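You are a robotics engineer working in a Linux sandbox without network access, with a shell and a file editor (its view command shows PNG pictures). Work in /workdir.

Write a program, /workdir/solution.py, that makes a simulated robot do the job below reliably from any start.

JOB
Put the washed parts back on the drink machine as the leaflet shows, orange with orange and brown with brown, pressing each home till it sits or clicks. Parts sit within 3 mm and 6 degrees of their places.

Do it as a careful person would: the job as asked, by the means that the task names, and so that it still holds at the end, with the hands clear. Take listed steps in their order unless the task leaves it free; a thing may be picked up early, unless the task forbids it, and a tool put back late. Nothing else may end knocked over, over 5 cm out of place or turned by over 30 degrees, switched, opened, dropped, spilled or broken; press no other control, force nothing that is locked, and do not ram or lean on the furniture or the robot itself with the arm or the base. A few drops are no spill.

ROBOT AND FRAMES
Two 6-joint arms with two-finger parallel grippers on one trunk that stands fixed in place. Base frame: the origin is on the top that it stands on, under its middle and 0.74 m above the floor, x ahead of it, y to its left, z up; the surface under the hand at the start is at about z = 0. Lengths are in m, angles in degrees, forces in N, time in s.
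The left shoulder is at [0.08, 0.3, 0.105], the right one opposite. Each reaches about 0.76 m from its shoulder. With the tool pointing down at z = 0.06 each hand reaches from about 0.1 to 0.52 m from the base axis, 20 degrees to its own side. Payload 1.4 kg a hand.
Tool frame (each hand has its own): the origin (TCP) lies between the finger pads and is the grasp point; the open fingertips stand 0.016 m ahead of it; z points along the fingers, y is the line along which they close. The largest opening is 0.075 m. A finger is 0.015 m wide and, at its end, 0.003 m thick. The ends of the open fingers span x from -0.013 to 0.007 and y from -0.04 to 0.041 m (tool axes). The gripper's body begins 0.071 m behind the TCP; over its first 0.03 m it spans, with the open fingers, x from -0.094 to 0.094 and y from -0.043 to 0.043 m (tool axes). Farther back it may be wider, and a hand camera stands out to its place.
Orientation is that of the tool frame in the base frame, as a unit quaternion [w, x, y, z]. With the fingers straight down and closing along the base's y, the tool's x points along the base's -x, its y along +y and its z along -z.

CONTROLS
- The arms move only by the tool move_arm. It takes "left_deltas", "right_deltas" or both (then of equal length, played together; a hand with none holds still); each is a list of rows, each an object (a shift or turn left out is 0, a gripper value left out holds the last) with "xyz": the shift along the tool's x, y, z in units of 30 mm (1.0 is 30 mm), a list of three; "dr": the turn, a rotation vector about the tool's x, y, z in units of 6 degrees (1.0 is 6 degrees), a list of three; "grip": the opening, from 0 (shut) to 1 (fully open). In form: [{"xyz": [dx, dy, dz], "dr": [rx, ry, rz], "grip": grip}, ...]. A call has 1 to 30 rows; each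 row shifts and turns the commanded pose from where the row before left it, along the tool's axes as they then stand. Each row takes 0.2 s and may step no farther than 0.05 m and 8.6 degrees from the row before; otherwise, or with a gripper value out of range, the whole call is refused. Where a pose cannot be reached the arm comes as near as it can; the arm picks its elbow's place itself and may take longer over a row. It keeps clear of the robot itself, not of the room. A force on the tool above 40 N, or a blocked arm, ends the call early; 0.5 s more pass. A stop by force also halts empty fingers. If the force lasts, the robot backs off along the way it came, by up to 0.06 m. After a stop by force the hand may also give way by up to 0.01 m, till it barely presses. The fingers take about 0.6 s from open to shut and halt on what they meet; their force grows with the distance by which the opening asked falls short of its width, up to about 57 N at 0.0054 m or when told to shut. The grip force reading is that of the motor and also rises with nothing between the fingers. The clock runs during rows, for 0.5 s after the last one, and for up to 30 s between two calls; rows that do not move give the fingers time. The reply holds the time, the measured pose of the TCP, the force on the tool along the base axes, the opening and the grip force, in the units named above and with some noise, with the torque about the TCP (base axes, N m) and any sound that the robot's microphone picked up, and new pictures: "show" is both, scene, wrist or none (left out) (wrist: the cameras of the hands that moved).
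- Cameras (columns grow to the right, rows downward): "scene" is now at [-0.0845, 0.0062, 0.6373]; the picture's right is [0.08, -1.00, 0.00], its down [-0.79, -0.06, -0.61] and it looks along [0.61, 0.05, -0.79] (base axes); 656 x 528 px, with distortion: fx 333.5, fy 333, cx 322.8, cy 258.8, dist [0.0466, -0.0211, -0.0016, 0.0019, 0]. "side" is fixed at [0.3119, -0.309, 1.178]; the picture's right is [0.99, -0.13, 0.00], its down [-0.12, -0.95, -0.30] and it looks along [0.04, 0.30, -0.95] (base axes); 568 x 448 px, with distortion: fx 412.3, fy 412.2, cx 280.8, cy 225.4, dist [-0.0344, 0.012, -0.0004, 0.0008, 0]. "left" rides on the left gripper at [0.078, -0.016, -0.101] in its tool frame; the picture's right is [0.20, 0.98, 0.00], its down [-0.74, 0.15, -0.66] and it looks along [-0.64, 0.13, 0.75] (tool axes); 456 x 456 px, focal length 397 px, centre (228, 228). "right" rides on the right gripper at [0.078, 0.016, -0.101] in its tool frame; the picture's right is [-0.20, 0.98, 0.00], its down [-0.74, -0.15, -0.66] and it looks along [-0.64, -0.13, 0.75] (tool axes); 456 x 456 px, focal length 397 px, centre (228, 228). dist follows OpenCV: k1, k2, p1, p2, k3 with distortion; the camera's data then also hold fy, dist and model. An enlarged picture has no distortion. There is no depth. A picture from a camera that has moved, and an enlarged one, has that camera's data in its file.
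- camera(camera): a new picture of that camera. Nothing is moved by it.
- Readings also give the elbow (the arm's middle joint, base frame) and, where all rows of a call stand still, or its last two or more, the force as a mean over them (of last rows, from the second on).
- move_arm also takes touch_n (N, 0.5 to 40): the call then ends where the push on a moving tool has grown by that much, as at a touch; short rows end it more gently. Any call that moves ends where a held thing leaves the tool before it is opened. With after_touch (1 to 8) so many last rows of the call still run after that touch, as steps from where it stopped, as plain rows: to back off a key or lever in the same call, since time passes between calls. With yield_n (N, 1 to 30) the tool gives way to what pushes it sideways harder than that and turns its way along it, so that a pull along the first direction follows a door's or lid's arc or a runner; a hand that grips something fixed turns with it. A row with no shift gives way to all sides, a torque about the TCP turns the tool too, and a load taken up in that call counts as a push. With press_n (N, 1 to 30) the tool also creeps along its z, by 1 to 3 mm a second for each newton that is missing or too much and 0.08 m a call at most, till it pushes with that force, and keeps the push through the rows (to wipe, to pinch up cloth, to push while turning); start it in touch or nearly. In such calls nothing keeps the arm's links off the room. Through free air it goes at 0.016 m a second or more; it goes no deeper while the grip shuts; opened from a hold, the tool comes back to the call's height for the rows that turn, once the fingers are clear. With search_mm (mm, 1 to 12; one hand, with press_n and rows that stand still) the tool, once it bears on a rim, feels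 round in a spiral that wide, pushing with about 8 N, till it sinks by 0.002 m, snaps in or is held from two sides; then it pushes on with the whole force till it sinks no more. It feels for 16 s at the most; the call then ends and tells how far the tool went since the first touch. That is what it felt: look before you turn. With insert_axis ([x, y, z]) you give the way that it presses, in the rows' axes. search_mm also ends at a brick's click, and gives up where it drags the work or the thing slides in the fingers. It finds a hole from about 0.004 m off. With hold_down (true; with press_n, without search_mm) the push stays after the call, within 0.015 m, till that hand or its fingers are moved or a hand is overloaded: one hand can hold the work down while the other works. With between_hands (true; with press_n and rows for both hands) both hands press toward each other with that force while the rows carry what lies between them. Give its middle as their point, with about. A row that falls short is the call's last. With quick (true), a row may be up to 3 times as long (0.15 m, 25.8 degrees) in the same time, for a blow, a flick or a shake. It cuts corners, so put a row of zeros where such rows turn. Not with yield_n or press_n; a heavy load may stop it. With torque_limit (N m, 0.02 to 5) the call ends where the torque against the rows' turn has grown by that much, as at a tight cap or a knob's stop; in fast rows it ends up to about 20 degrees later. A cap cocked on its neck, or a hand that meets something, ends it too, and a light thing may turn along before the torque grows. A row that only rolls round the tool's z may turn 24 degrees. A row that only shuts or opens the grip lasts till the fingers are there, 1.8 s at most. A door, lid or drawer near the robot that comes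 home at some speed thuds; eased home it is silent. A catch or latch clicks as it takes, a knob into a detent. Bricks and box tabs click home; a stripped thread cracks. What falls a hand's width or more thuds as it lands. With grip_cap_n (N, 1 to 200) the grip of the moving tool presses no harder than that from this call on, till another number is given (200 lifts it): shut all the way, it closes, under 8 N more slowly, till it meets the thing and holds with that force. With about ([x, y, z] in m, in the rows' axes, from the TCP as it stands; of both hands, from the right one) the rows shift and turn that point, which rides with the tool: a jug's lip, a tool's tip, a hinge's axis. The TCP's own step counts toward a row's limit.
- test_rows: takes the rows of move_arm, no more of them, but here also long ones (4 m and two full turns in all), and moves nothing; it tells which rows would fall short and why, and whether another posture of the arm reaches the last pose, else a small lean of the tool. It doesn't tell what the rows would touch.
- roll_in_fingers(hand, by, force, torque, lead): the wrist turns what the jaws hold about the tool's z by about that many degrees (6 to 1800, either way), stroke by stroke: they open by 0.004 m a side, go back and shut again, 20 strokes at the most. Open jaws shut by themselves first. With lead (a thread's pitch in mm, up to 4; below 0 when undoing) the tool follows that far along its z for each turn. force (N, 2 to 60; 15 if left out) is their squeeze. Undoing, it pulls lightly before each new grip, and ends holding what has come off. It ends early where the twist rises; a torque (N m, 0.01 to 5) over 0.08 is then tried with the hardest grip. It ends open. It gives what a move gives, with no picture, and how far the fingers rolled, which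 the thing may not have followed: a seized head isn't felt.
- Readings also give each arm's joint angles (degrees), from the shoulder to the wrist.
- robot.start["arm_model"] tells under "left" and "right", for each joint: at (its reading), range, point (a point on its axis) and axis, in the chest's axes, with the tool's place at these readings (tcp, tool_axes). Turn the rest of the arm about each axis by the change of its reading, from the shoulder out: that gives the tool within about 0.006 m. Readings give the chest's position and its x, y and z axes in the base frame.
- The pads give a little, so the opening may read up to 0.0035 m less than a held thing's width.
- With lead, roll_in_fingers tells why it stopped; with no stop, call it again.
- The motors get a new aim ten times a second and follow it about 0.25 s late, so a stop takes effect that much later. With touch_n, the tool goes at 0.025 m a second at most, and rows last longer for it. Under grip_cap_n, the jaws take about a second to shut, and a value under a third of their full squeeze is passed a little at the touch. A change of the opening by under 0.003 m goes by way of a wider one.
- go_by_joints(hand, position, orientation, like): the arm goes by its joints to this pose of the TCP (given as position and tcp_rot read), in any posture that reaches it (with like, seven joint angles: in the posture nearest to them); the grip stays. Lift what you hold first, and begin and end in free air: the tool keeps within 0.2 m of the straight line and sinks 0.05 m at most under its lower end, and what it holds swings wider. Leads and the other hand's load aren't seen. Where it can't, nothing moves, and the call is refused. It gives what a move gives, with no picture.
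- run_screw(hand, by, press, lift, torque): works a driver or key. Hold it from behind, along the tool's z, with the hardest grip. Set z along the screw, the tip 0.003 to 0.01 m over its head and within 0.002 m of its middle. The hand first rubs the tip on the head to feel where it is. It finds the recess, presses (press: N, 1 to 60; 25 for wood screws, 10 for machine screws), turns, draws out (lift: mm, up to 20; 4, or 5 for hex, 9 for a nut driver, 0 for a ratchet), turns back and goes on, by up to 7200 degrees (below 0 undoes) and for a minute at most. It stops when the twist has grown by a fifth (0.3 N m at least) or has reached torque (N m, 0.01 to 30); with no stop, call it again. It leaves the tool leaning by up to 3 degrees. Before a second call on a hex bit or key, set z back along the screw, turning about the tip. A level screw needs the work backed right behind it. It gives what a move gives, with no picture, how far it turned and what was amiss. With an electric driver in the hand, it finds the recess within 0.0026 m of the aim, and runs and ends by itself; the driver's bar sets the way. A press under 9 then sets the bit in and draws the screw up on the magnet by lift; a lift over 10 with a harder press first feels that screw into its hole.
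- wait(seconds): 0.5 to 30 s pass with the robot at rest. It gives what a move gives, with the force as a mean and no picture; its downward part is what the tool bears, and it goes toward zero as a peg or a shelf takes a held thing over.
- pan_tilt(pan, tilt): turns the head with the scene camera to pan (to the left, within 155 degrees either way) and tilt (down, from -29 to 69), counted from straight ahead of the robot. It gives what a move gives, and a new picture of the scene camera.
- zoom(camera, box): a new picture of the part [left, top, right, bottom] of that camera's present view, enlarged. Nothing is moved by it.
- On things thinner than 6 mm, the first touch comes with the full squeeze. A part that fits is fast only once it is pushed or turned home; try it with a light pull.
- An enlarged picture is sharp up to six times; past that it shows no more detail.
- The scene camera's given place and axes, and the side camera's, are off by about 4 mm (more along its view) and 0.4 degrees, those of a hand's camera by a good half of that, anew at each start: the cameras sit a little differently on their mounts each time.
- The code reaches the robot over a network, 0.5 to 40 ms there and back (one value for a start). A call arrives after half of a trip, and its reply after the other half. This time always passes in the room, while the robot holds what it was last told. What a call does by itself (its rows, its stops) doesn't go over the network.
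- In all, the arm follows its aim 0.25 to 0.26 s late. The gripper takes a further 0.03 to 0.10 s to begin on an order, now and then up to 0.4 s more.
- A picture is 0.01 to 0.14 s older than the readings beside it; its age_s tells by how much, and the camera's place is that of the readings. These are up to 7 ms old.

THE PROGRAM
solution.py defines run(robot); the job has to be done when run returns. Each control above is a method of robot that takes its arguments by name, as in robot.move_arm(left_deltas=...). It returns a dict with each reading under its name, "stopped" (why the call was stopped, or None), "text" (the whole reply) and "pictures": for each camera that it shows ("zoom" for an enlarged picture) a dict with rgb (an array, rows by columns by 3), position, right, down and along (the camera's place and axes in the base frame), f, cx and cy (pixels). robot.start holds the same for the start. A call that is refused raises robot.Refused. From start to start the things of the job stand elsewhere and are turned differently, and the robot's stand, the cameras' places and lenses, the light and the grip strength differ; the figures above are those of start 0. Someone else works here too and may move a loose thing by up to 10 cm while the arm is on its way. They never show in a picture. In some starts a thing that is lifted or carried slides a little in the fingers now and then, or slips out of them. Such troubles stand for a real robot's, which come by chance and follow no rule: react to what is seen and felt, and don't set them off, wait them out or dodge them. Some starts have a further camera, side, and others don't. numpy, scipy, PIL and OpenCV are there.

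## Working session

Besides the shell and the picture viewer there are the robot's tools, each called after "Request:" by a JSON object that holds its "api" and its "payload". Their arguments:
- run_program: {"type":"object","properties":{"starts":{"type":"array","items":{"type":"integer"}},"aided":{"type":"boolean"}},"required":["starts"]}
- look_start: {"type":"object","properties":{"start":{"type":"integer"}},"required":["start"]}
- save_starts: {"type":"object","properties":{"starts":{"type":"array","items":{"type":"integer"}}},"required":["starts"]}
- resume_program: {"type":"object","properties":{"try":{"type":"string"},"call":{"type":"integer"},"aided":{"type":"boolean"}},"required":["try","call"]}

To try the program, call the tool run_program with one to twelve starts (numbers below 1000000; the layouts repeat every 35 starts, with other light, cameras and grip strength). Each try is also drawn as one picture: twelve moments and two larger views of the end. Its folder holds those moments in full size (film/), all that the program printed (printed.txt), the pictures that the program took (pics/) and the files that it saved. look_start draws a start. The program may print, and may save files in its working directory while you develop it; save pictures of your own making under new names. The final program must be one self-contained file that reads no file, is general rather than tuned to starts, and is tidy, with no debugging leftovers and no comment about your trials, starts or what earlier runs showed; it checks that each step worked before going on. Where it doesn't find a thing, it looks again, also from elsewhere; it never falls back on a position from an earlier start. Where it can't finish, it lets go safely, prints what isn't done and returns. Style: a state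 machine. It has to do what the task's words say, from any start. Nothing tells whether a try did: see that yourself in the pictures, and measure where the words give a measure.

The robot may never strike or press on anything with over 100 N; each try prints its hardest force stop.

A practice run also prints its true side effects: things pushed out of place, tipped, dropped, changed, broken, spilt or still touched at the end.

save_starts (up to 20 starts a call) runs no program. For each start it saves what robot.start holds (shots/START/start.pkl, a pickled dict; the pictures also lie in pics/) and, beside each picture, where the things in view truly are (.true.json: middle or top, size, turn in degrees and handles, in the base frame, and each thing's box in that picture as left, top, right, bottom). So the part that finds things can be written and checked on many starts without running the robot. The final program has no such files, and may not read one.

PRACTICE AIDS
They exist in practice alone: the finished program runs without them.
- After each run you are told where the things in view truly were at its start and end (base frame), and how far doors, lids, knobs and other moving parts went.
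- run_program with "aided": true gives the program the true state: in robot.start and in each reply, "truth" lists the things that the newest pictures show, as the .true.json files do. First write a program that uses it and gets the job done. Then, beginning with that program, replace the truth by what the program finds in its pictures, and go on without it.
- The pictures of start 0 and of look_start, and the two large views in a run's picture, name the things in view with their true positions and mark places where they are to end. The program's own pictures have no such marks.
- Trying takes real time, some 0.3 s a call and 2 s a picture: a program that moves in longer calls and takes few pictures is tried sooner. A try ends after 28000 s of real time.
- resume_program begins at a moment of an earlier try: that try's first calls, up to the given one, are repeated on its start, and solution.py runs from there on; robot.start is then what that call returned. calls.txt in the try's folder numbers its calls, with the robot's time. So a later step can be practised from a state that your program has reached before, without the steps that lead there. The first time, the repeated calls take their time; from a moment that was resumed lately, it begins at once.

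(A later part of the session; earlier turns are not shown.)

```bash
cd /workdir; cat src/40_vision.py; cat dev/models0.py
```

```text
# --------------------------------------------------------------------------
# Vision: fitting the edges of the shapes to those in the pictures
# --------------------------------------------------------------------------

def camera_pose(picture):
    axes = np.array([picture["right"], picture["down"], picture["along"]], float).T
    return pose(Rotation.from_matrix(axes).as_matrix(), picture["position"])


class View(Frame):
    """A picture freed of distortion, taken by a camera that rides on a frame."""

    def __init__(self, picture, parent, local=None):
        super().__init__(local, parent)
        self.focal = np.array([picture["f"], picture.get("fy", picture["f"])], float)
        self.centre = np.array([picture["cx"], picture["cy"]], float)
        self.rgb = np.asarray(picture["rgb"], np.float32)
        self.size = np.array(self.rgb.shape[1::-1])
        if "dist" in picture:
            lens = np.diag([*self.focal, 1.0])
            lens[:2, 2] = self.centre
            maps = cv2.initUndistortRectifyMap(lens, np.asarray(picture["dist"], float), None, lens,
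                                               tuple(map(int, self.size)), cv2.CV_32FC1)
            self.rgb = cv2.remap(self.rgb, *maps, cv2.INTER_LINEAR, borderMode=cv2.BORDER_REPLICATE)
        self.slopes = {}

    def pixels(self, local):
        return local[..., :2] / np.maximum(local[..., 2:], 1e-3) * self.focal + self.centre - 0.5

    def project(self, points):
        return self.pixels(carry(inverse(self.world), points))

    def rays(self, pixels):
        flat = (pixels + 0.5 - self.centre) / self.focal
        return unit(np.c_[flat, np.ones(len(flat))]) @ self.world[:3, :3].T

    def shows(self, pixels, border=3):
        return ((pixels >= border) & (pixels <= self.size - 1 - border)).all(-1)

    def slope(self, blur):
        """Colour gradients across and down the picture, relative to the brightness there."""
        if blur not in self.slopes:
            smooth = cv2.GaussianBlur(self.rgb, (0, 0), blur)
            level = cv2.GaussianBlur(self.rgb.mean(2), (0, 0), 2 * blur + 3)[..., None] + 25
            parts = [cv2.Sobel(smooth, cv2.CV_32F, dx, 1 - dx) for dx in (1, 0)]
            self.slopes[blur] = np.dstack(parts) * np.float32(np.hypot(blur, 1.0) * 2.5 / 8) / level
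        return self.slopes[blur]


class Edges:
    """Points on the edges of a body that a view should show, and the colour step at each."""

    def __init__(self, view, body, scene, gap=5.0):
        self.view, self.body = view, body
        to_view = inverse(view.world) @ body.world
        points, ways = body.shape.edges(inverse(to_view)[:3, 3])
        local = carry(to_view, points)
        pixels = view.pixels(local)
        step = view.pixels(carry(to_view, points + ways * EDGE_STEP)) - pixels
        length = np.minimum(np.linalg.norm(step, axis=1), gap)
        due = np.diff(np.floor(np.cumsum(length) / gap), prepend=0) > 0
        index = np.flatnonzero(due & view.shows(pixels) & (local[:, 2] > 0.03))
        across = unit(step[index])[:, ::-1] * [1, -1]
        eye = view.world[:3, 3]
        sides = np.vstack([pixels[index] + across * offset for offset in (0, -0.9, 0.9)])
        depth, normal, colour = (a.reshape(3, len(index), *a.shape[1:])
                                 for a in trace(scene, eye, view.rays(sides)))
        distance = np.linalg.norm(local[index], axis=1)
        clear = (depth[0] > distance - 0.7 * MM) & (depth[1:].min(0) > distance - 6 * MM)
        real = ((abs(depth[1] - depth[2]) > 3 * MM) | ((normal[1] * normal[2]).sum(1) < 0.85)
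                | (colour[1] != colour[2]).any(1))
        tone = colour * (0.62 + 0.38 * np.clip(normal[..., 2:], -0.3, 1))
        rise = (tone[2] - tone[1]) / ((tone[2] + tone[1]).mean(1, keepdims=True) / 2 + 25)
        known = (colour[1:, :, 0] >= 0).all(0)
        signed = known & (np.linalg.norm(rise, axis=1) > 0.3)
        keep = clear & real
        self.index = index[keep]
        self.points, self.across, self.signed = points[self.index], across[keep], signed[keep]
        tint = unit(np.where(signed[:, None], rise, 1.0))[keep]
        along = self.across[:, ::-1] * [-1, 1]
        self.probes = np.stack([(way[:, :, None] * tint[:, None]).reshape(-1, 6)
                                for way in (self.across, along)], -1).astype(np.float32)
        self.metres = distance[keep] / view.focal[0]

    def __len__(self):
        return len(self.points)

    def local(self):
        return carry(inverse(self.view.world) @ self.body.world, self.points)

    def contrast(self, slopes):
        """How well gradients (points by trials by 6) agree with the expected edges."""
        both = slopes @ self.probes
        rise = both[..., 0]
        rise = np.maximum(rise, -rise * np.where(self.signed, 0.2, 1.0).astype(np.float32)[:, None])
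        return np.maximum(rise - 0.7 * abs(both[..., 1]), 0)

    def match(self, reach):
        """The likeliest edge within reach of each point: its pixel and its strength."""
        blur = 1.0 if reach < 6 else 1.6
        offsets = np.arange(-np.ceil(reach) - 1, np.ceil(reach) + 1.1, 0.5 if reach < 6 else 1.0)
        pixels = self.view.pixels(self.local())
        grid = (pixels[:, None] + offsets[:, None] * self.across[:, None]).astype(np.float32)
        slopes = self.view.slope(blur)
        rise = self.contrast(np.dstack([cv2.remap(slopes[..., k:k + 3], grid, None, cv2.INTER_LINEAR)
                                        for k in (0, 3)]))
        before, middle, after = rise[:, :-2], rise[:, 1:-1], rise[:, 2:]
        merit = strength(middle) * ((middle >= before) & (middle > after))
        best = (merit * np.exp(-(offsets[1:-1] / reach) ** 2 * 1.5)).argmax(1)
        rows = np.arange(len(self))
        before, middle, after = before[rows, best], middle[rows, best], after[rows, best]
        fine = np.clip((before - after) / (2 * np.minimum(before + after - 2 * middle, -1e-6)), -0.5, 0.5)
        offset = offsets[1:-1][best] + fine * (offsets[1] - offsets[0])
        return pixels + offset[:, None] * self.across, merit[rows, best]

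    def misses(self, targets):
        return ((targets - self.view.pixels(self.local())) * self.across).sum(1)

    def jacobian(self, frame):
        """How each point moves across its edge as a frame moves along its own axes."""
        sign = self.body.rides_on(frame) - self.view.rides_on(frame)
        if not sign:
            return np.zeros((len(self), 6))
        local = self.local()
        scaled = self.across * self.view.focal / local[:, 2:]
        push = np.c_[scaled, -(scaled * local[:, :2]).sum(1) / local[:, 2]]
        to_frame = inverse(frame.world) @ self.view.world
        push = push @ to_frame[:3, :3].T
        return sign * np.c_[push, np.cross(carry(to_frame, local), push)]

    def agreement(self):
        """Per point, from 0 to 1: is there an edge just where it is expected?"""
        targets, merit = self.match(2.5)
        return merit * np.exp(-0.5 * (self.misses(targets) / np.hypot(0.9, 0.4 * MM / self.metres)) ** 2)


def strength(rise):
    return rise * rise / (rise * rise + 0.01)


def edge_sets(views, bodies, scene, gap=5.0):
    sets = [Edges(view, body, scene, gap) for view in views for body in bodies]
    return [edges for edges in sets if len(edges) > 2]


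def agreement(sets):
    return float(np.concatenate([edges.agreement() for edges in sets]).mean()) if sets else 0.0


def refine(sets, priors, reaches):
    """Move the frames in priors {frame: (expected pose, spread)} till the edges lie on the pictures' own.

    Returns the remaining uncertainty of each frame."""
    frames = list(priors)
    for reach in reaches:
        matches = [edges.match(reach) for edges in sets]
        for _ in range(2):
            stiffness = np.concatenate([priors[frame][1] for frame in frames]) ** -2.0
            normal = np.diag(stiffness)
            pull = stiffness * np.concatenate([difference(frame.local, priors[frame][0]) for frame in frames])
            for edges, (targets, merit) in zip(sets, matches):
                miss = edges.misses(targets)
                noise = np.hypot(0.6, 0.25 * MM / edges.metres)
                weight = merit / (1 + (miss / np.maximum(noise, reach / 3)) ** 2) ** 2 / noise ** 2 / 3
                jacobian = np.hstack([edges.jacobian(frame) for frame in frames])
                normal += jacobian.T @ (jacobian * weight[:, None])
                pull += jacobian.T @ (weight * miss)
            for frame, step in zip(frames, np.linalg.solve(normal, pull).reshape(-1, 6)):
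                frame.local = frame.local @ motion(step)
    return dict(zip(frames, np.sqrt(np.diag(np.linalg.inv(normal))).reshape(-1, 6)))


def sweep(sets, frame, trials, blur):
    """Score trial motions of a frame (4 x 4 each) by the edges that they would meet."""
    total, count = np.zeros(len(trials)), 0
    for edges in sets:
        view = edges.view
        if edges.body.rides_on(frame) == view.rides_on(frame):
            continue
        moves = trials if edges.body.rides_on(frame) else np.linalg.inv(trials)
        moves = (inverse(view.world) @ frame.world @ moves @ inverse(frame.world) @ edges.body.world)
        points = np.c_[edges.points, np.ones(len(edges))].astype(np.float32)
        slopes = view.slope(blur).reshape(-1, 6)
        for first in range(0, len(trials), 1000):
            some = moves[first:first + 1000, :3].astype(np.float32)
            pixels = view.pixels((points @ some.reshape(-1, 4).T).reshape(len(edges), -1, 3))
            cells = np.clip(pixels + 0.5, 0, view.size - 1).astype(np.int32)
            merit = strength(edges.contrast(slopes[cells[..., 1] * view.size[0] + cells[..., 0]]) / 2)
            total[first:first + 1000] += np.where(view.shows(pixels, 0), merit, 0.15).sum(0)
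        count += len(edges)
    return total / max(count, 1)


def lattice(*ranges):
    """All motions on a grid: a (limit, step) or None for each of x, y, z (mm) and the turns (degrees)."""
    axes = [np.arange(-int(r[0] / r[1]), int(r[0] / r[1]) + 1) * r[1] if r else [0.0] for r in ranges]
    twists = np.stack(np.meshgrid(*axes, indexing="ij"), -1).reshape(-1, 6)
    moves = np.tile(np.eye(4), (len(twists), 1, 1))
    moves[:, :3, :3] = Rotation.from_rotvec(twists[:, 3:] * DEG).as_matrix()
    moves[:, :3, 3] = twists[:, :3] * MM
    return moves


DARK=(66,66,72);BLACK=(25,25,25);ORANGE=(235,130,35);BROWN=(105,58,48);WHITE=(215,218,215);STEEL=(125,127,138);GREEN=(65,155,95);BLUE=(60,115,185);WOOD=(125,100,65);MAT=(118,135,140);TABLE=(200,182,130)
PAR=dict(
 machine=dict(w=110,top=170,xf=37,xb=171,sx=-47,sz=124,st=10,hole=8,hy=50,px=-31.5,pz=159,pw=100,pi=92.5,s0=-43,s1=-35.5,bx=-70,bz=6,rz=16,ri=96,rc=-57,rco=100,rx0=43,rx1=164,rw=33,rh=6,rt=4,lx0=56.7,lx1=148.8,lw=22.4),
 canister=dict(x0=-40,x1=70,w=28,h=80,t=3,sx=-70,sw=18,sz0=3,sz=38,hx0=-60,hx1=-48,hw=6.5,bw=9,b0=9,b1=27,lx0=-25,lx1=55,lz0=40,lz1=66,fw=22,fz0=52,fz1=72),
 lid=dict(l=56,w=29,z0=5,z1=9,hl=25,hw=7,h=21),
 chute=dict(x0=-25,x1=25,xb=11,w=20.5,h=43,t=3,ww=20.5),
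 nozzle=dict(r=13.5,ri=9,h=32,z0=18,rs=7,zi=24,rb=4.5),
 funnel=dict(r=27,ri=23.5,h=37,z0=23,rs=8,zs=9,zi=25,rb=5,zb=12),
 trap=dict(r=27,ri=14.5,h=15,z0=5,rt=25,zt=12),
 auger=dict(x0=-75.5,x1=-53,r=8,rt=3,xt=68,rtb=5),
 pan=dict(l=47.5,w=95,h=18,t=3,f=2,lz=10,lw=84),
 grille=dict(l=43.5,w=91,t=3,fl=35.5,fw=2,h=21,sl=33.5,sw=2.5,s0=16,sp=11.2,fx=0),
 panel=dict(l=100,w=2.5,h=55,dx=50,dz=30,dr=11),
 matL=dict(x0=-178,x1=192,y0=-133,y1=160,t=8),matR=dict(x0=-178,x1=194,y0=-160,y1=133,t=8),
 stands=dict(nw=14,nz=26,fw=15,fz=20,a0=-37,a1=43,al=4,ao=12.5,ai=7,az=23,ab=15,pl=105,pw=9,pz=20))
class NS:
    def __init__(s,d): s.__dict__.update(d)
def make(kind,tint=ORANGE):
    p=NS(PAR[kind])
    if kind=='machine':
        P=[box((p.xf,p.xb),(-p.w,p.w),(0,p.top),DARK),box((p.sx,p.xf),(-p.w,p.w),(p.sz-p.st,p.sz),DARK),box((p.bx,p.xf),(-p.w,p.w),(0,p.bz),DARK)]
        for s,c in((1,ORANGE),(-1,BROWN)):
            y=s*p.hy;z=(p.top,p.top+p.rh)
            P+=[Turned([(0,p.sz+.05),(p.hole,p.sz+.05)],BLACK,(0,y,0)),box((p.lx0,p.lx1),(y-p.lw,y+p.lw),(p.top-1,p.top+.1),c),
                box((p.rx0,p.rx0+p.rt),(y-p.rw,y+p.rw),z,DARK),box((p.rx1-p.rt,p.rx1),(y-p.rw,y+p.rw),z,DARK),
                box((p.rx0,p.rx1),(y-p.rw,y-p.rw+p.rt),z,DARK),box((p.rx0,p.rx1),(y+p.rw-p.rt,y+p.rw),z,DARK),
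                box((p.sx,p.px),(s*p.pw,s*p.w),(p.sz,p.pz),DARK),box((p.sx,p.s0),(s*p.pi,s*p.pw),(p.sz,p.pz),DARK),box((p.s1,p.px),(s*p.pi,s*p.pw),(p.sz,p.pz),DARK),
                Block([(x,s*yy,zz) for x,yy in((p.bx,p.w),(p.bx,p.rco),(p.rc,p.ri),(p.xf,p.ri),(p.xf,p.w)) for zz in(p.bz,p.rz)],DARK)]
    if kind=='canister':
        W=(-p.w,p.w);X=(p.x0,p.x1);H=(0,p.h);SX=(p.sx,p.x0);SW=(-p.sw,p.sw)
        P=[box((p.x0,p.x0+p.t),W,H,WHITE),box((p.x1-p.t,p.x1),W,H,WHITE),box(X,(-p.w,p.t-p.w),H,WHITE),box(X,(p.w-p.t,p.w),H,WHITE),box((p.x0+1,p.x1-1),(1-p.w,p.w-1),(1,30),WHITE,True),
           box(SX,SW,(p.sz0,p.b0),WHITE),box(SX,(-p.sw,-p.bw),(p.b0,p.b1),WHITE),box(SX,(p.bw,p.sw),(p.b0,p.b1),WHITE),
           box((p.sx,p.hx0),SW,(p.b1,p.sz),WHITE),box((p.hx1,p.x0),SW,(p.b1,p.sz),WHITE),box((p.hx0,p.hx1),(-p.sw,-p.hw),(p.b1,p.sz),WHITE),box((p.hx0,p.hx1),(p.hw,p.sw),(p.b1,p.sz),WHITE),
           box((p.x0-.1,p.x0+1),(-p.fw,p.fw),(p.fz0,p.fz1),tint)]+[box((p.lx0,p.lx1),(s*(p.w-1),s*(p.w+.1)),(p.lz0,p.lz1),tint) for s in(1,-1)]
    if kind=='lid': P=[box((-p.l,p.l),(-p.w,p.w),(p.z0,p.z1),tint),box((-p.hl,p.hl),(-p.hw,p.hw),(p.z1,p.h),tint),box((-51,51),(-24,24),(0,p.z0),tint)]
    if kind=='chute': P=[box((p.x0,p.x1),(-p.w,p.w),(p.h-p.t,p.h),tint),box((p.x0,p.xb),(-p.ww,p.ww),(0,p.h-p.t),tint)]
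    if kind=='nozzle': P=[Turned([(0,0),(p.rs,0),(p.rs,p.z0),(p.r,p.z0),(p.r,p.h),(p.ri,p.h),(p.ri,p.zi),(p.rb,p.zi),(p.rb,1)],BLUE)]
    if kind=='funnel': P=[Turned([(0,0),(p.rs,0),(p.rs,p.zs),(p.r,p.z0),(p.r,p.h),(p.ri,p.h),(p.ri,p.zi),(p.rb,p.zb),(p.rb,1)],WHITE)]
    if kind=='trap': P=[Turned([(p.ri,0),(23,0),(23,p.z0),(p.r,p.z0),(p.r,p.zt),(p.rt,p.h),(p.ri,p.h),(p.ri,.01)],GREEN)]
    if kind=='auger': P=[Turned([(0,p.x0),(p.r,p.x0),(p.r,p.x1),(0,p.x1)],BLACK,axis='x'),Turned([(6,p.x1),(6,p.xt)],UNKNOWN,axis='x',plain=True),Turned([(p.rtb,p.xt),(p.rt,75.5),(0,75.5)],DARK,axis='x')]
    if kind=='pan':
        X=(-p.l,p.l);W=(-p.w,p.w);H=(0,p.h)
        P=[box(X,W,(0,p.f),STEEL)]+[b for s in(1,-1) for b in(box((s*p.l,s*(p.l-p.t)),W,H,STEEL),box(X,(s*p.w,s*(p.w-p.t)),H,STEEL),box((p.t-p.l,p.l-p.t),(s*p.lw,s*(p.w-p.t)),(p.f,p.lz),STEEL))]
    if kind=='grille':
        P=[box((-p.l,p.l),(-p.w,p.w),(0,p.t),STEEL),box((p.fx-p.fl,p.fx+p.fl),(-p.fw,p.fw),(p.t,p.h),STEEL)]+[box((-p.sl,p.sl),(s*(p.s0+i*p.sp)-p.sw,s*(p.s0+i*p.sp)+p.sw),(p.t-1,p.t+.05),UNKNOWN) for s in(1,-1) for i in range(7)]
    if kind=='panel':
        P=[box((-p.w,p.w),(-p.l,p.l),(0,p.h),WHITE)]+[Turned([(0,-p.w-.2),(p.dr,-p.w-.2)],c,(0,s*p.dx,p.dz),'x') for s,c in((1,ORANGE),(-1,BROWN))]
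    if kind in('matL','matR'):
        s=1 if kind=='matL' else -1;q=NS(PAR['stands'])
        P=[box((p.x0,p.x1),(p.y0,p.y1),(0,p.t),MAT),box((-140-q.nw,-140+q.nw),(s*57-q.nw,s*57+q.nw),(p.t,q.nz),WOOD),box((-140-q.fw,-140+q.fw),(-s*10-q.fw,-s*10+q.fw),(p.t,q.fz),WOOD)]
        for x in(q.a0,q.a1):
            y=-s*73;P+=[box((x-q.al,x+q.al),(y-q.ao,y+q.ao),(p.t,q.ab),WOOD)]+[box((x-q.al,x+q.al),(y+k*q.ai,y+k*q.ao),(q.ab,q.az),WOOD) for k in(1,-1)]
        if s<0: P+=[box((25-q.pl,25+q.pl),(113-q.pw,113+q.pw),(p.t,q.pz),WOOD)]
    return Shape(*P)
LAYOUT=dict(canister=(0,0,8),auger=(0,-73,23),lid=(5,97,8),funnel=(-140,-10,9),nozzle=(-140,57,9),chute=(-138,130,8),trap=(-135,-93,8))
def build(machine,matL,matR):
    B={'table':Body('table',Shape(box((-200,800),(-900,490),(-20,0),TABLE,True))),'machine':Body('machine',make('machine'),machine)}
    B['machine'].kind='machine';B['machine'].tint=None
    for s,n,T,c in((1,'L',matL,ORANGE),(-1,'R',matR,BROWN)):
        m=B['mat'+n]=Body('mat'+n,make('mat'+n),T);m.kind='mat'+n;m.tint=None
        items={k:shift(x,y*s,z) for k,(x,y,z) in LAYOUT.items()}
        items.update({'pan':shift(140,-8,8)} if s>0 else {'grille':shift(140,-22,8),'panel':shift(25,113,8)@spin(z=90)})
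        for k,T in items.items():
            b=B[k+n]=Body(k+n,make(k,c),T,m);b.kind=k;b.tint=c
    return B
GREY=(48,48,46)
PAR['finger']=dict(tz=16,tx0=-9,tx1=4.5,ty=2.2,kz=-14,kx0=-34,kx1=5.5,ky=6.3,ky0=.6,mz=-56,mx0=-69,mx1=7,my=22.5,my0=2)
PAR['machine'].update(pz0=30,pz1=105,pww=95,steelx=36.8)
_make=make
def make(kind,tint=ORANGE):
    if kind=='finger':
        p=NS(PAR[kind]);s=tint
        ring=lambda z,x0,x1,y0,y1:[(x,s*y,z) for x in(x0,x1) for y in(y0,y1)]
        a,b,c=ring(p.tz,p.tx0,p.tx1,0,p.ty),ring(p.kz,p.kx0,p.kx1,p.ky0,p.ky),ring(p.mz,p.mx0,p.mx1,p.my0,p.my)
        return Shape(Block(a+b,GREY),Block(b+c,GREY),Block(ring(-55,-70,9,1,25)+ring(-72,-85,9,1,25),UNKNOWN,True),box((-20,9) if s>0 else(-90,-60),(-38*s,24*s),(-85,-63),UNKNOWN,True))
    return _make(kind,tint)
PALM=Shape(box((-94,7),(-45,45),(-101,-72),UNKNOWN,True))
MOUNT={'left':pose(turn(np.array([-34.33,-27.92,74.74])*DEG),[.0782,-.016,-.1008]),'right':pose(turn(np.array([-29.5,-36.2,96.8])*DEG),[.0780,.016,-.1001])}
```

```bash
cd /workdir; cat dev/base.py dev/kin.py dev/util.py dev/fit1.py dev/fit2.py dev/show2.py dev/fix.py mont.py; cat solution.py | tail -50
```

```text
import numpy as np, pickle, os, time
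from scipy.spatial.transform import Rotation as Rot
np.set_printoptions(precision=4,suppress=True,linewidth=200)
def quat(q): return Rot.from_quat([q[1],q[2],q[3],q[0]]).as_matrix()
def toquat(R):
    x,y,z,w=Rot.from_matrix(R).as_quat();return [w,x,y,z]
def rv(v): return Rot.from_rotvec(v).as_matrix()
def lg(R): return Rot.from_matrix(R).as_rotvec()
DOWN=np.diag([-1.,1,-1])
def ori(yaw=0,pitch=0,roll=0):
    return rv([0,0,np.radians(yaw)])@rv([0,-np.radians(pitch),0])@DOWN@rv([0,0,np.radians(roll)])
LOG=[];TXT=[]
def say(*a): TXT.append(' '.join(str(x) for x in a))
def keep(tag,r,**kw):
    d={k:v for k,v in r.items() if k!='pictures'}
    d['pictures']={c:dict(p) for c,p in r.get('pictures',{}).items()}
    d['tag']=tag;d.update(kw); LOG.append(d); return r
def dump(): pickle.dump(LOG,open('log.pkl','wb'));open('log.txt','w').write('\n'.join(TXT)+'\n')
class Arm:
    def __init__(s,robot,side):
        s.robot=robot;s.side=side;s.r=robot.start;s.p,s.R=s.read()
    def read(s): return np.array(s.r[s.side+'_position']),quat(s.r[s.side+'_tcp_rot'])
    def rows(s,p,R,step=0.03,ang=7,grip=None):
        w=lg(s.R.T@R);n=int(max(1,np.ceil(np.linalg.norm(p-s.p)/step),np.ceil(np.degrees(np.linalg.norm(w))/ang)))
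        out=[];d=(p-s.p)/n
        for i in range(n):
            Ri=s.R@rv(w*i/n)
            out.append({'xyz':(Ri.T@d/0.03).tolist(),'dr':(np.degrees(w/n)/6).tolist()})
            if grip is not None: out[-1]['grip']=grip
        s.p,s.R=np.array(p,float),R
        return out
    def rep(s,tag):
        keep(tag,s.r,side=s.side,cp=s.p.copy(),cR=s.R.copy());pp,RR=s.read()
        say(tag,s.side[0],'t',s.r['time'],'cmd',s.p,'err',np.round((pp-s.p)*1e3,1),np.round(np.degrees(lg(RR@s.R.T)),1),'F',s.r[s.side+'_force'],'q',s.r[s.side+'_joint angles'],s.r['stopped'] or '', *[l for l in s.r['text'].split('\n') if ':' not in l[:22]])
        return s.r
    def go(s,p,R=None,tag='',step=0.03,grip=None,still=0,**kw):
        rows=s.rows(np.array(p,float),s.R if R is None else R,step,grip=grip)+[{}]*still
        while rows:
            s.r=s.robot.move_arm(**{s.side+'_deltas':rows[:30]},**(kw if len(rows)<=30 else {}));rows=rows[30:]
        return s.rep(tag)
    def jump(s,p,R,tag='jump'):
        s.r=s.robot.go_by_joints(hand=s.side,position=list(map(float,p)),orientation=toquat(R),like=s.r[s.side+'_joint angles'])
        s.p,s.R=np.array(p,float),R
        return s.rep(tag)
def aim(pic,P):
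    d=np.array(P)-pic['position'];z=d@pic['along']
    return np.array([pic['cx']+pic['f']*(d@pic['right'])/z,pic['cy']+pic['f']*(d@pic['down'])/z])
def zoomat(robot,cam,pic,P,k=6,tag='zoom'):
    H,W=pic['rgb'].shape[:2];u,v=aim(pic,P);w,h=W/k/2,H/k/2
    u=np.clip(u,w,W-w);v=np.clip(v,h,H-h)
    return keep(tag,robot.zoom(camera=cam,box=[float(u-w),float(v-h),float(u+w),float(v+h)]),cam=cam)
import numpy as np
from scipy.spatial.transform import Rotation as Rot
J=[0,1,3,4,5,6]
def skew(a): return np.array([[0,-a[2],a[1]],[a[2],0,-a[0]],[-a[1],a[0],0]])
def rv(v):
    t=np.linalg.norm(v)
    if t<1e-12: return np.eye(3)
    K=skew(np.asarray(v)/t);return np.eye(3)+np.sin(t)*K+(1-np.cos(t))*K@K
def lg(R): return Rot.from_matrix(R).as_rotvec()
class Kin:
    def __init__(s,start,side):
        m=start['arm_model'][side];c=np.array(start['chest position'])
        s.at=np.radians(m['at'])[J];s.rng=np.radians(m['range'])[J]
        s.pt=np.array(m['point'])[J]+c;a=np.array(m['axis'])[J];s.ax=a/np.linalg.norm(a,axis=1)[:,None]
        s.tcp=np.array(m['tcp'])+c;u,_,v=np.linalg.svd(np.array(m['tool_axes']).T);s.R0=u@v
    def fk(s,q,full=False):
        R=np.eye(3);t=np.zeros(3);P=[];A=[]
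        for i in range(6):
            P.append(R@s.pt[i]+t);A.append(R@s.ax[i])
            Q=rv(s.ax[i]*(q[i]-s.at[i]));t=t+R@(s.pt[i]-Q@s.pt[i]);R=R@Q
        p=R@s.tcp+t
        if not full: return p,R@s.R0
        P=np.array(P);A=np.array(A)
        return p,R@s.R0,np.vstack([np.cross(A,p-P).T,A.T]),P
    def ik(s,p,R,q=None,it=40):
        q=s.at.copy() if q is None else q.copy()
        for _ in range(it):
            pp,RR,Jm,_P=s.fk(q,True);e=np.r_[p-pp,lg(R@RR.T)]
            if np.abs(e).max()<1e-6: return q,True
            d=np.linalg.solve(Jm.T@Jm+1e-6*np.eye(6),Jm.T@e);q+=d*min(1,0.4/np.abs(d).max())
        return q,False
    def margin(s,q): return np.degrees(np.minimum(q-s.rng[:,0],s.rng[:,1]-q))
import glob,pickle,time,sys
import numpy as np,cv2
np.set_printoptions(precision=2,suppress=True,linewidth=200)
def load(g,*files):
    for f in files: exec(compile(open(f).read(),f,'exec'),g)
def overlay(view,sets,k=1,gain=1.0):
    im=np.clip(255*(view.rgb/255*gain)**0.8,0,255).astype(np.uint8)
    if k!=1: im=cv2.resize(im,None,fx=k,fy=k,interpolation=cv2.INTER_CUBIC)
    im=np.ascontiguousarray(im)
    for e in sets:
        if e.view is not view: continue
        a=e.agreement();px=view.pixels(e.local())
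        for (u,v),s in zip((px+.5)*k-.5,a):
            cv2.circle(im,(int(u*8),int(v*8)),7,(0,255,0) if s>.4 else (255,0,255),-1,cv2.LINE_AA,3)
    return im
import sys;sys.path[:0]=['dev','.']
from util import *
from mont import mont
load(globals(),'src/10_geometry.py','src/20_solids.py','src/40_vision.py','dev/models0.py')
U=np.array([1e3]*3+[1/DEG]*3)
def find(views,frame,bodies,scene,trials,blur,sp,gap=8):
    sets=edge_sets(views,bodies,scene,gap);s=sweep(sets,frame,trials,blur);frame.local=frame.local@trials[s.argmax()]
    sets=edge_sets(views,bodies,scene,gap);refine(sets,{frame:(frame.local,sp)},(6,4,3));return s.max(),agreement(sets)
FLAT=spread(10,.001,.001,3)
RUNS=[]
for path in ['runs/005_start0','runs/006_start12','runs/006_start14','runs/006_start16']:
    log=pickle.load(open(path+'/log.pkl','rb'))
    B=build(shift(300,20),shift(400,300),shift(400,-250));scene=list(B.values())
    r=[r for r in log if r['tag']=='scene'][0];p=r['pictures']['scene'];cams={'scene':Frame(camera_pose(p))};ov=View(p,cams['scene'])
    for n in('machine','matL','matR'):
        t=time.time();print(path,n,find([ov],B[n],[b for b in scene if b.rides_on(B[n])],scene if n!='machine' else scene[:2],lattice((80,5),(60,5),None,None,None,(9,3)),1.3,FLAT),B[n].local[:2,3]*1e3,heading(B[n].local),time.time()-t)
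    views=[];pri={B[n]:(B[n].local,FLAT) for n in('machine','matL','matR')}
    if '16' in path: c=B['canisterL'];c.local=c.local@shift(-3,30)@spin(z=2);pri[c]=(c.local,FLAT)
    for r in log:
        if 'zoom' in r['pictures'] and r['tag']!='hand':
            p=r['pictures']['zoom'];c=cams.setdefault(r['cam'],Frame(camera_pose(p)));views.append(View(p,c))
    for c in cams.values(): pri[c]=(c.local,spread(4,6,.4,.4))
    vs=[v for v in views if v.parent is cams['scene']]
    for k in range(2): sets=edge_sets(vs,scene[1:],scene,14);refine(sets,{f:v for f,v in pri.items() if f is not cams['side']},(12,8,5) if k==0 else (5,3))
    c=cams['side'];vs=[v for v in views if v.parent is c];sets=edge_sets(vs,scene[1:],scene,14);tr=lattice(None,None,None,(1.5,.12),(1.5,.12),None);c.local=c.local@tr[sweep(sets,c,tr,3.0).argmax()]
    refine(sets,{c:pri[c]},(8,6,4,3))
    sets=edge_sets(views,scene[1:],scene,14);refine(sets,pri,(5,4,3));print(agreement(sets),[difference(pri[c][0],c.local)*U for c in cams.values()],[(B[n].local[:2,3]*1e3,round(heading(B[n].local),1)) for n in('machine','matL','matR')])
    groups=[(v,scene[1:],scene) for v in views]
    eyes={h:Frame(MOUNT[h]) for h in MOUNT}
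    for r in log:
        for h in MOUNT:
            if h in r['pictures'] and r['tag'] in('w','grip') and not('005' in path and h=='right' and r['time']>39):
                p=r['pictures'][h];eye=Frame(camera_pose(p));v=View(p,eye);hand=Frame(inverse(MOUNT[h]),eye)
                G=[Body('palm',PALM,None,hand)]
                for s in(1,-1):
                    b=Body('f',make('finger',s),shift(y=s*r[h+'_width']*500),hand);b.kind='finger';b.tint=s;G.append(b)
                sc=scene+G;e0=eye.local
                sets=edge_sets([v],scene[1:],sc,10)
                if sum(map(len,sets))<60: continue
                tr=lattice(None,None,None,(7,.5),(7,.5),(6,1.5));s=sweep(sets,eye,tr,2.5);eye.local=eye.local@tr[s.argmax()]
                for k in range(2): sets=edge_sets([v],scene[1:],sc,6);refine(sets,{eye:(e0,spread(10,10,4,4))},(10,8,6,4) if k==0 else(5,3,3))
                a=agreement(sets);d=difference(e0@inverse(MOUNT[h]),eye.local@inverse(MOUNT[h]))*U
                print('   ',h[0],r['tag'],np.array(r[h+'_joint angles'])[[0,1,3,4,5,6]].round(),'a%.2f'%a,d.round(1))
                if a>.35: pri[eye]=(e0,spread(10,10,4,4));groups.append((v,scene[1:],sc));v.G=G;v.hand=hand;v.side=h;v.r={k:x for k,x in r.items() if k!='pictures'}
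    for g in groups: g[0].slopes={}
    RUNS.append(dict(B=B,pri=pri,groups=groups,cams=cams))
for R in RUNS:
    for g in R['groups']: g[0].rgb=g[0].rgb.astype(np.uint8)
pickle.dump(RUNS,open('dev/bundle.pkl','wb'))
import sys,os,copy;sys.path[:0]=['dev','.']
from util import *
from mont import mont
load(globals(),'src/10_geometry.py','src/20_solids.py','src/40_vision.py','dev/models0.py')
U=np.array([1e3]*3+[1/DEG]*3)
RUNS=pickle.load(open('dev/bundle.pkl','rb'))
for k in PAR:
    if k not in('machine','matL','matR','stands','finger'): PAR[k].update(ox=0.,oy=0.,oz=0.)
PAR0=copy.deepcopy(PAR)
if os.path.exists('dev/par.pkl'):
    for k,d in pickle.load(open('dev/par.pkl','rb')).items(): PAR[k].update({a:b for a,b in d.items() if a in PAR[k]})
exec(open('dev/fix.py').read())
_mk=make
def make(kind,tint):
    S=_mk(kind,tint);d=PAR[kind]
    S.off=np.array([d['ox'],d['oy']*(-1 if tint==BROWN else 1),d['oz']])*MM if 'ox' in d else np.zeros(3)
    return S
keys=[(k,a) for k in PAR for a in PAR[k] if (k,a) not in FIX];KI={k:i for i,k in enumerate(keys)};NP=len(keys)
for R in RUNS:
    R['bodies']=[b for b in R['B'].values() if hasattr(b,'kind')]+[b for g in R['groups'] for b in getattr(g[0],'G',[])[1:]]
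    R.setdefault('eyes',{h:Frame(np.eye(4)) for h in MOUNT})
    for b in R['bodies']:
        if not hasattr(b,'base'): b.base=b.local
    for g in R['groups']: g[0].rgb=g[0].rgb.astype(np.float32)
def rebuild():
    C={}
    for R in RUNS:
        for b in R['bodies']:
            if (b.kind,b.tint) not in C: C[b.kind,b.tint]=make(b.kind,b.tint)
            b.shape=C[b.kind,b.tint]
            if b not in R['pri'] and b.kind!='finger': b.local=b.base@pose(None,b.shape.off)
    D={}
    for (kind,tint),S in C.items():
        D[kind,tint]=[]
        for k,a in keys:
            if k==kind or(k=='stands' and kind[:3]=='mat'):
                PAR[k][a]+=1e-3;D[kind,tint].append((KI[k,a],make(kind,tint)));PAR[k][a]-=1e-3
    return D
def step(reach,wrist):
    D=rebuild();Hs=np.zeros((NP,NP));gs=np.zeros(NP);back=[];ag=[]
    for R in RUNS:
        fr=list(R['pri'])+list(R['eyes'].values());pri={**R['pri'],**{e:(np.eye(4),spread(1.5,1.5,.2,.2)) for e in R['eyes'].values()}};n=6*len(fr);H=np.zeros((n+NP,n+NP));g=np.zeros(n+NP)
        st=np.concatenate([pri[f][1] for f in fr])**-2.;H[range(n),range(n)]=st;g[:n]=st*np.concatenate([difference(f.local,pri[f][0]) for f in fr])
        for v,bodies,scene in R['groups']:
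            w=hasattr(v,'G')
            if w:
                if not wrist: continue
                v.hand.local=R['eyes'][v.side].local@inverse(MOUNT[v.side])
            sets=edge_sets([v],bodies+(v.G[1:] if w else []),scene,7 if w else 10)
            a=agreement([e for e in sets if e.body.kind!='finger']);ag.append(a)
            for e in sets:
                if w and a<.45 and e.body.kind!='finger': continue
                tg,merit=e.match(reach);miss=e.misses(tg);noise=np.hypot(.6,.2*MM/e.metres)
                wt=merit/(1+(miss/np.maximum(noise,reach/3))**2)**2/noise**2/3
                Jm=np.zeros((len(e),n+NP))
                for i,f in enumerate(fr[:-2]): Jm[:,6*i:6*i+6]=e.jacobian(f)
                if e.body.kind=='finger':
                    i=fr.index(R['eyes'][v.side]);t=Frame(R['eyes'][v.side].local,v.parent);old=v.hand.parent,v.hand.local;v.hand.parent=t;v.hand.local=inverse(MOUNT[v.side]);Jm[:,6*i:6*i+6]=e.jacobian(t);v.hand.parent,v.hand.local=old
                T=inverse(v.world)@e.body.world;eye=inverse(T)[:3,3];p0=v.pixels(e.local());N=len(e.body.shape.edges(eye)[0])
                for i,S in D[e.body.kind,e.body.tint]:
                    P=S.edges(eye)[0]
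                    if len(P)!=N: continue
                    d=((v.pixels(carry(T,P[e.index]+S.off-e.body.shape.off))-p0)*e.across).sum(1)/1e-3
                    if abs(d).max()<100: Jm[:,n+i]=d
                u=np.flatnonzero(abs(Jm).max(0)>0);Jm=Jm[:,u];H[np.ix_(u,u)]+=Jm.T@(Jm*wt[:,None]);g[u]+=Jm.T@(wt*miss)
            v.slopes={}
        Hi=np.linalg.inv(H[:n,:n]);Hs+=H[n:,n:]-H[n:,:n]@Hi@H[:n,n:];gs+=g[n:]-H[n:,:n]@Hi@g[:n];back.append((fr,Hi,H[:n,n:],g[:n]))
    sig=np.array([.4 if a in('ox','oy','oz') else 3. for k,a in keys]);Hs+=np.diag(sig**-2);gs+=sig**-2*np.array([PAR0[k][a]-PAR[k][a] for k,a in keys])
    d=np.linalg.solve(Hs,gs)
    for (k,a),x in zip(keys,d): PAR[k][a]+=x
    for fr,Hi,Hx,g in back:
        for f,s in zip(fr,(Hi@(g-Hx@d)).reshape(-1,6)): f.local=f.local@motion(s)
    print(reach,'agree %.3f'%np.mean(ag),'step %.2f'%abs(d).max(),flush=True);return np.sqrt(np.diag(np.linalg.inv(Hs)))
def rewrist():
    rebuild()
    for R in RUNS:
        for v,bodies,scene in R['groups']:
            if not hasattr(v,'G'): continue
            eye=v.parent;best=None;e1=eye.local
            for dy in ((0,0,0),(8,0,0),(-8,0,0),(0,8,0),(0,-8,0),(0,0,8),(0,0,-8)):
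                c=shift(z=250);eye.local=e1@shift(*dy)@spin(dy[1]*.23,-dy[0]*.23,0);sets=edge_sets([v],bodies,scene,8);refine(sets,{eye:R['pri'][eye]},(8,6,4,3,3));a=agreement(sets)
                if best is None or a>best[0]: best=(a,eye.local)
                if a>.68: break
            eye.local=best[1];v.slopes={}
if __name__=='__main__':
    for a in sys.argv[1:]:
        if a=='r': rewrist()
        else: sd=step(float(a.rstrip('w')),a[-1]=='w')
    rebuild()
    for k in PAR: print(k,' '.join('%s=%.1f%s'%(a,x,'!' if (k,a) in FIX else '?' if sd[KI[k,a]]>.4 else '') for a,x in PAR[k].items()))
    pickle.dump(PAR,open('dev/par.pkl','wb'))
    for R in RUNS:
        for g in R['groups']: g[0].rgb=g[0].rgb.astype(np.uint8)
    pickle.dump(RUNS,open('dev/bundle.pkl','wb'))
import sys;sys.path[:0]=['dev','.']
args=sys.argv[1:];sys.argv=['x']
exec(open('dev/fit2.py').read().split("if __name__")[0]);rebuild()
ims=[]
for a in args:
    if a=='list':
        for i,R in enumerate(RUNS): print(i,[(j,round(agreement(edge_sets([g[0]],g[1],g[2],8)),2)) for j,g in enumerate(R['groups']) if hasattr(g[0],'G')],[difference(np.eye(4),e.local)*U for e in R['eyes'].values()])
        continue
    i,j=map(int,a.split(':'));v,b,s=RUNS[i]['groups'][j]
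    ims.append(overlay(v,edge_sets([v],b+getattr(v,'G',[0])[1:],s,5),1.4 if hasattr(v,'G') else 1))
mont(ims,'pics/a.png',3)
FIX={('machine','hy'):50,('canister','w'):28,('canister','h'):80,('canister','sx'):-70,('pan','w'):95,('pan','l'):47.5,('grille','w'):91,('panel','l'):100,('matL','t'):8,('matR','t'):8,('finger','tz'):16,('chute','x0'):-25,('auger','x0'):-75.5,('canister','oz'):0,('pan','oz'):0,('grille','oz'):0,('chute','oz'):0,('lid','oz'):0,('panel','oz'):0,('trap','oz'):0,('funnel','oz'):0,('nozzle','oz'):0}
for (k,a),x in FIX.items(): PAR[k][a]=x
import sys
from PIL import Image, ImageDraw
def mont(paths, out, cols=2, size=None, label=True):
    ims=[Image.open(p).convert('RGB') if isinstance(p,str) else Image.fromarray(p) for p in paths]
    if size: ims=[i.resize((int(i.width*size),int(i.height*size)),Image.LANCZOS) for i in ims]
    W=max(i.width for i in ims);H=max(i.height for i in ims)
    rows=(len(ims)+cols-1)//cols
    m=Image.new('RGB',(cols*W,rows*H))
    for k,i in enumerate(ims):
        m.paste(i,((k%cols)*W,(k//cols)*H))
        if label and isinstance(paths[k],str):
            ImageDraw.Draw(m).text(((k%cols)*W+3,(k//cols)*H+3),'/'.join(paths[k].split('/')[-3:])[-34:],fill=(255,255,0))
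    m.save(out)
if __name__=='__main__':
    mont(sys.argv[4:],sys.argv[1],int(sys.argv[2]),float(sys.argv[3]))
        return out
    def rep(s,tag):
        keep(tag,s.r,side=s.side,cp=s.p.copy(),cR=s.R.copy());pp,RR=s.read()
        say(tag,s.side[0],'t',s.r['time'],'cmd',s.p,'err',np.round((pp-s.p)*1e3,1),np.round(np.degrees(lg(RR@s.R.T)),1),'F',s.r[s.side+'_force'],'q',s.r[s.side+'_joint angles'],s.r['stopped'] or '', *[l for l in s.r['text'].split('\n') if ':' not in l[:22]])
        return s.r
    def go(s,p,R=None,tag='',step=0.03,grip=None,still=0,**kw):
        rows=s.rows(np.array(p,float),s.R if R is None else R,step,grip=grip)+[{}]*still
        while rows:
            s.r=s.robot.move_arm(**{s.side+'_deltas':rows[:30]},**(kw if len(rows)<=30 else {}));rows=rows[30:]
        return s.rep(tag)
    def jump(s,p,R,tag='jump'):
        s.r=s.robot.go_by_joints(hand=s.side,position=list(map(float,p)),orientation=toquat(R),like=s.r[s.side+'_joint angles'])
        s.p,s.R=np.array(p,float),R
        return s.rep(tag)
def aim(pic,P):
    d=np.array(P)-pic['position'];z=d@pic['along']
    return np.array([pic['cx']+pic['f']*(d@pic['right'])/z,pic['cy']+pic['f']*(d@pic['down'])/z])
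def zoomat(robot,cam,pic,P,k=6,tag='zoom'):
    H,W=pic['rgb'].shape[:2];u,v=aim(pic,P);w,h=W/k/2,H/k/2
    u=np.clip(u,w,W-w);v=np.clip(v,h,H-h)
    return keep(tag,robot.zoom(camera=cam,box=[float(u-w),float(v-h),float(u+w),float(v+h)]),cam=cam)
def run(robot):
  try:
    L=Arm(robot,'left');R=Arm(robot,'right')
    T={t['name']:np.array(t['centre']) for t in robot.start['truth']};keep('start',robot.start)
    l=T['orange canister']*[1,1,0];r=T['cocoa canister']*[1,1,0];m=np.array([.3,.04,0])
    for A,sg in((L,1),(R,-1)):
        A.go([0.36,0.3*sg,0.16],ori(0,10),tag='up')
        A.jump([0.15,0.47*sg,0.17],ori(50*sg,10))
    pic=keep('scene',robot.pan_tilt(pan=0,tilt=52))['pictures']['scene']
    for P in [m+(.08,0,.17),m+(-.02,0,.08),l+(.09,0,.03),l+(-.08,-.03,.02),l+(-.08,.08,.02),r+(.09,0,.03),r+(-.08,.04,.02),r+(-.08,-.08,.02)]: zoomat(robot,'scene',pic,P,4,'s')
    sp=keep('side',robot.camera(camera='side'))['pictures']['side']
    for P in [m+(.1,0,.14),m+(-.02,0,.08),l+(.1,0,.03),l+(-.07,-.04,.02),l+(-.07,.08,.02),r+(.1,0.02,.03),r+(-.07,.05,.02),r+(-.07,-.08,.02)]: zoomat(robot,'side',sp,P,5,'side')
    for A,sg in((L,1),(R,-1)):
        A.jump([0.13,0.1*sg,0.15],ori(-60*sg,0))
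        for g in (1,.6,.3,0):
            A.go(A.p,tag='grip',grip=g,still=5,show='wrist')
        if sg>0:
            zoomat(robot,'scene',pic,A.p+[0,0,.06],2.5,'hand');zoomat(robot,'side',sp,A.p+[0,0,.06],4,'hand')
            A.jump([0.13,0.0,0.25],ori(-80,75));A.go(A.p,grip=.5,still=5)
            zoomat(robot,'scene',pic,A.p+[0,.07,0],2,'hand');zoomat(robot,'side',sp,A.p+[0,.07,0],4,'hand')
            A.jump([0.13,0.0,0.25],ori(-80,75,-80))
            zoomat(robot,'scene',pic,A.p+[0,.07,0],2,'hand');zoomat(robot,'side',sp,A.p+[0,.07,0],4,'hand')
        A.jump([0.17,0.1*sg,0.15],ori(-20*sg,20))
        A.go([0.16,0.04+.02*sg,0.09],ori(-10*sg,35),tag='w',still=2,show='wrist')
        A.go([0.18,0.04+.03*sg,0.22],ori(-25*sg,30),tag='w',still=2,show='wrist')
        A.go([0.25,0.04+.03*sg,0.24],ori(-15*sg,30),tag='w',still=2,show='wrist')
        A.go([0.2,0.2*sg,0.22],ori(-15*sg,25))
        A.jump([0.15,0.47*sg,0.17],ori(50*sg,10))
  finally: dump()
```

View /workdir/start0/pics/000_scene.png

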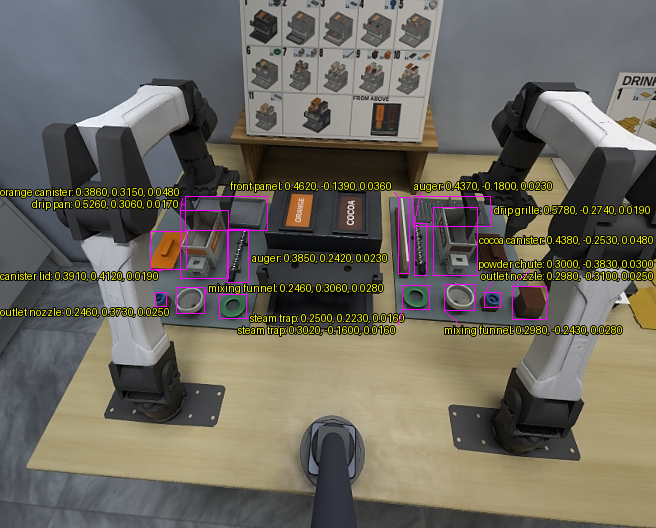

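```bash
cd /workdir; ls runs/005_start0 runs/005_start0/pics | head -100; ls pics
```

```text
runs/005_start0:
calls.txt
film
film.png
log.pkl
log.txt
pics
printed.txt
solution.py

runs/005_start0/pics:
000_left.json
000_left.png
000_right.json
000_right.png
000_scene.json
000_scene.png
000_side.json
000_side.png
008_scene.json
008_scene.png
009_zoom.json
009_zoom.png
010_zoom.json
010_zoom.png
011_zoom.json
011_zoom.png
012_zoom.json
012_zoom.png
013_zoom.json
013_zoom.png
014_zoom.json
014_zoom.png
015_zoom.json
015_zoom.png
016_zoom.json
016_zoom.png
017_zoom.json
017_zoom.png
018_zoom.json
018_zoom.png
019_zoom.json
019_zoom.png
020_zoom.json
020_zoom.png
021_zoom.json
021_zoom.png
022_zoom.json
022_zoom.png
023_zoom.json
023_zoom.png
024_zoom.json
024_zoom.png
025_side.json
025_side.png
026_zoom.json
026_zoom.png
027_zoom.json
027_zoom.png
028_zoom.json
028_zoom.png
029_zoom.json
029_zoom.png
030_zoom.json
030_zoom.png
031_zoom.json
031_zoom.png
032_zoom.json
032_zoom.png
034_left.json
034_left.png
035_left.json
035_left.png
037_left.json
037_left.png
038_left.json
038_left.png
039_left.json
039_left.png
040_left.json
040_left.png
044_left.json
044_left.png
044_scene.json
044_scene.png
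045_left.json
045_left.png
045_scene.json
045_scene.png
046_left.json
046_left.png
046_scene.json
046_scene.png
047_left.json
047_left.png
047_scene.json
047_scene.png
048_left.json
048_left.png
048_scene.json
a.png
b.png
c.png
leaf.png
```

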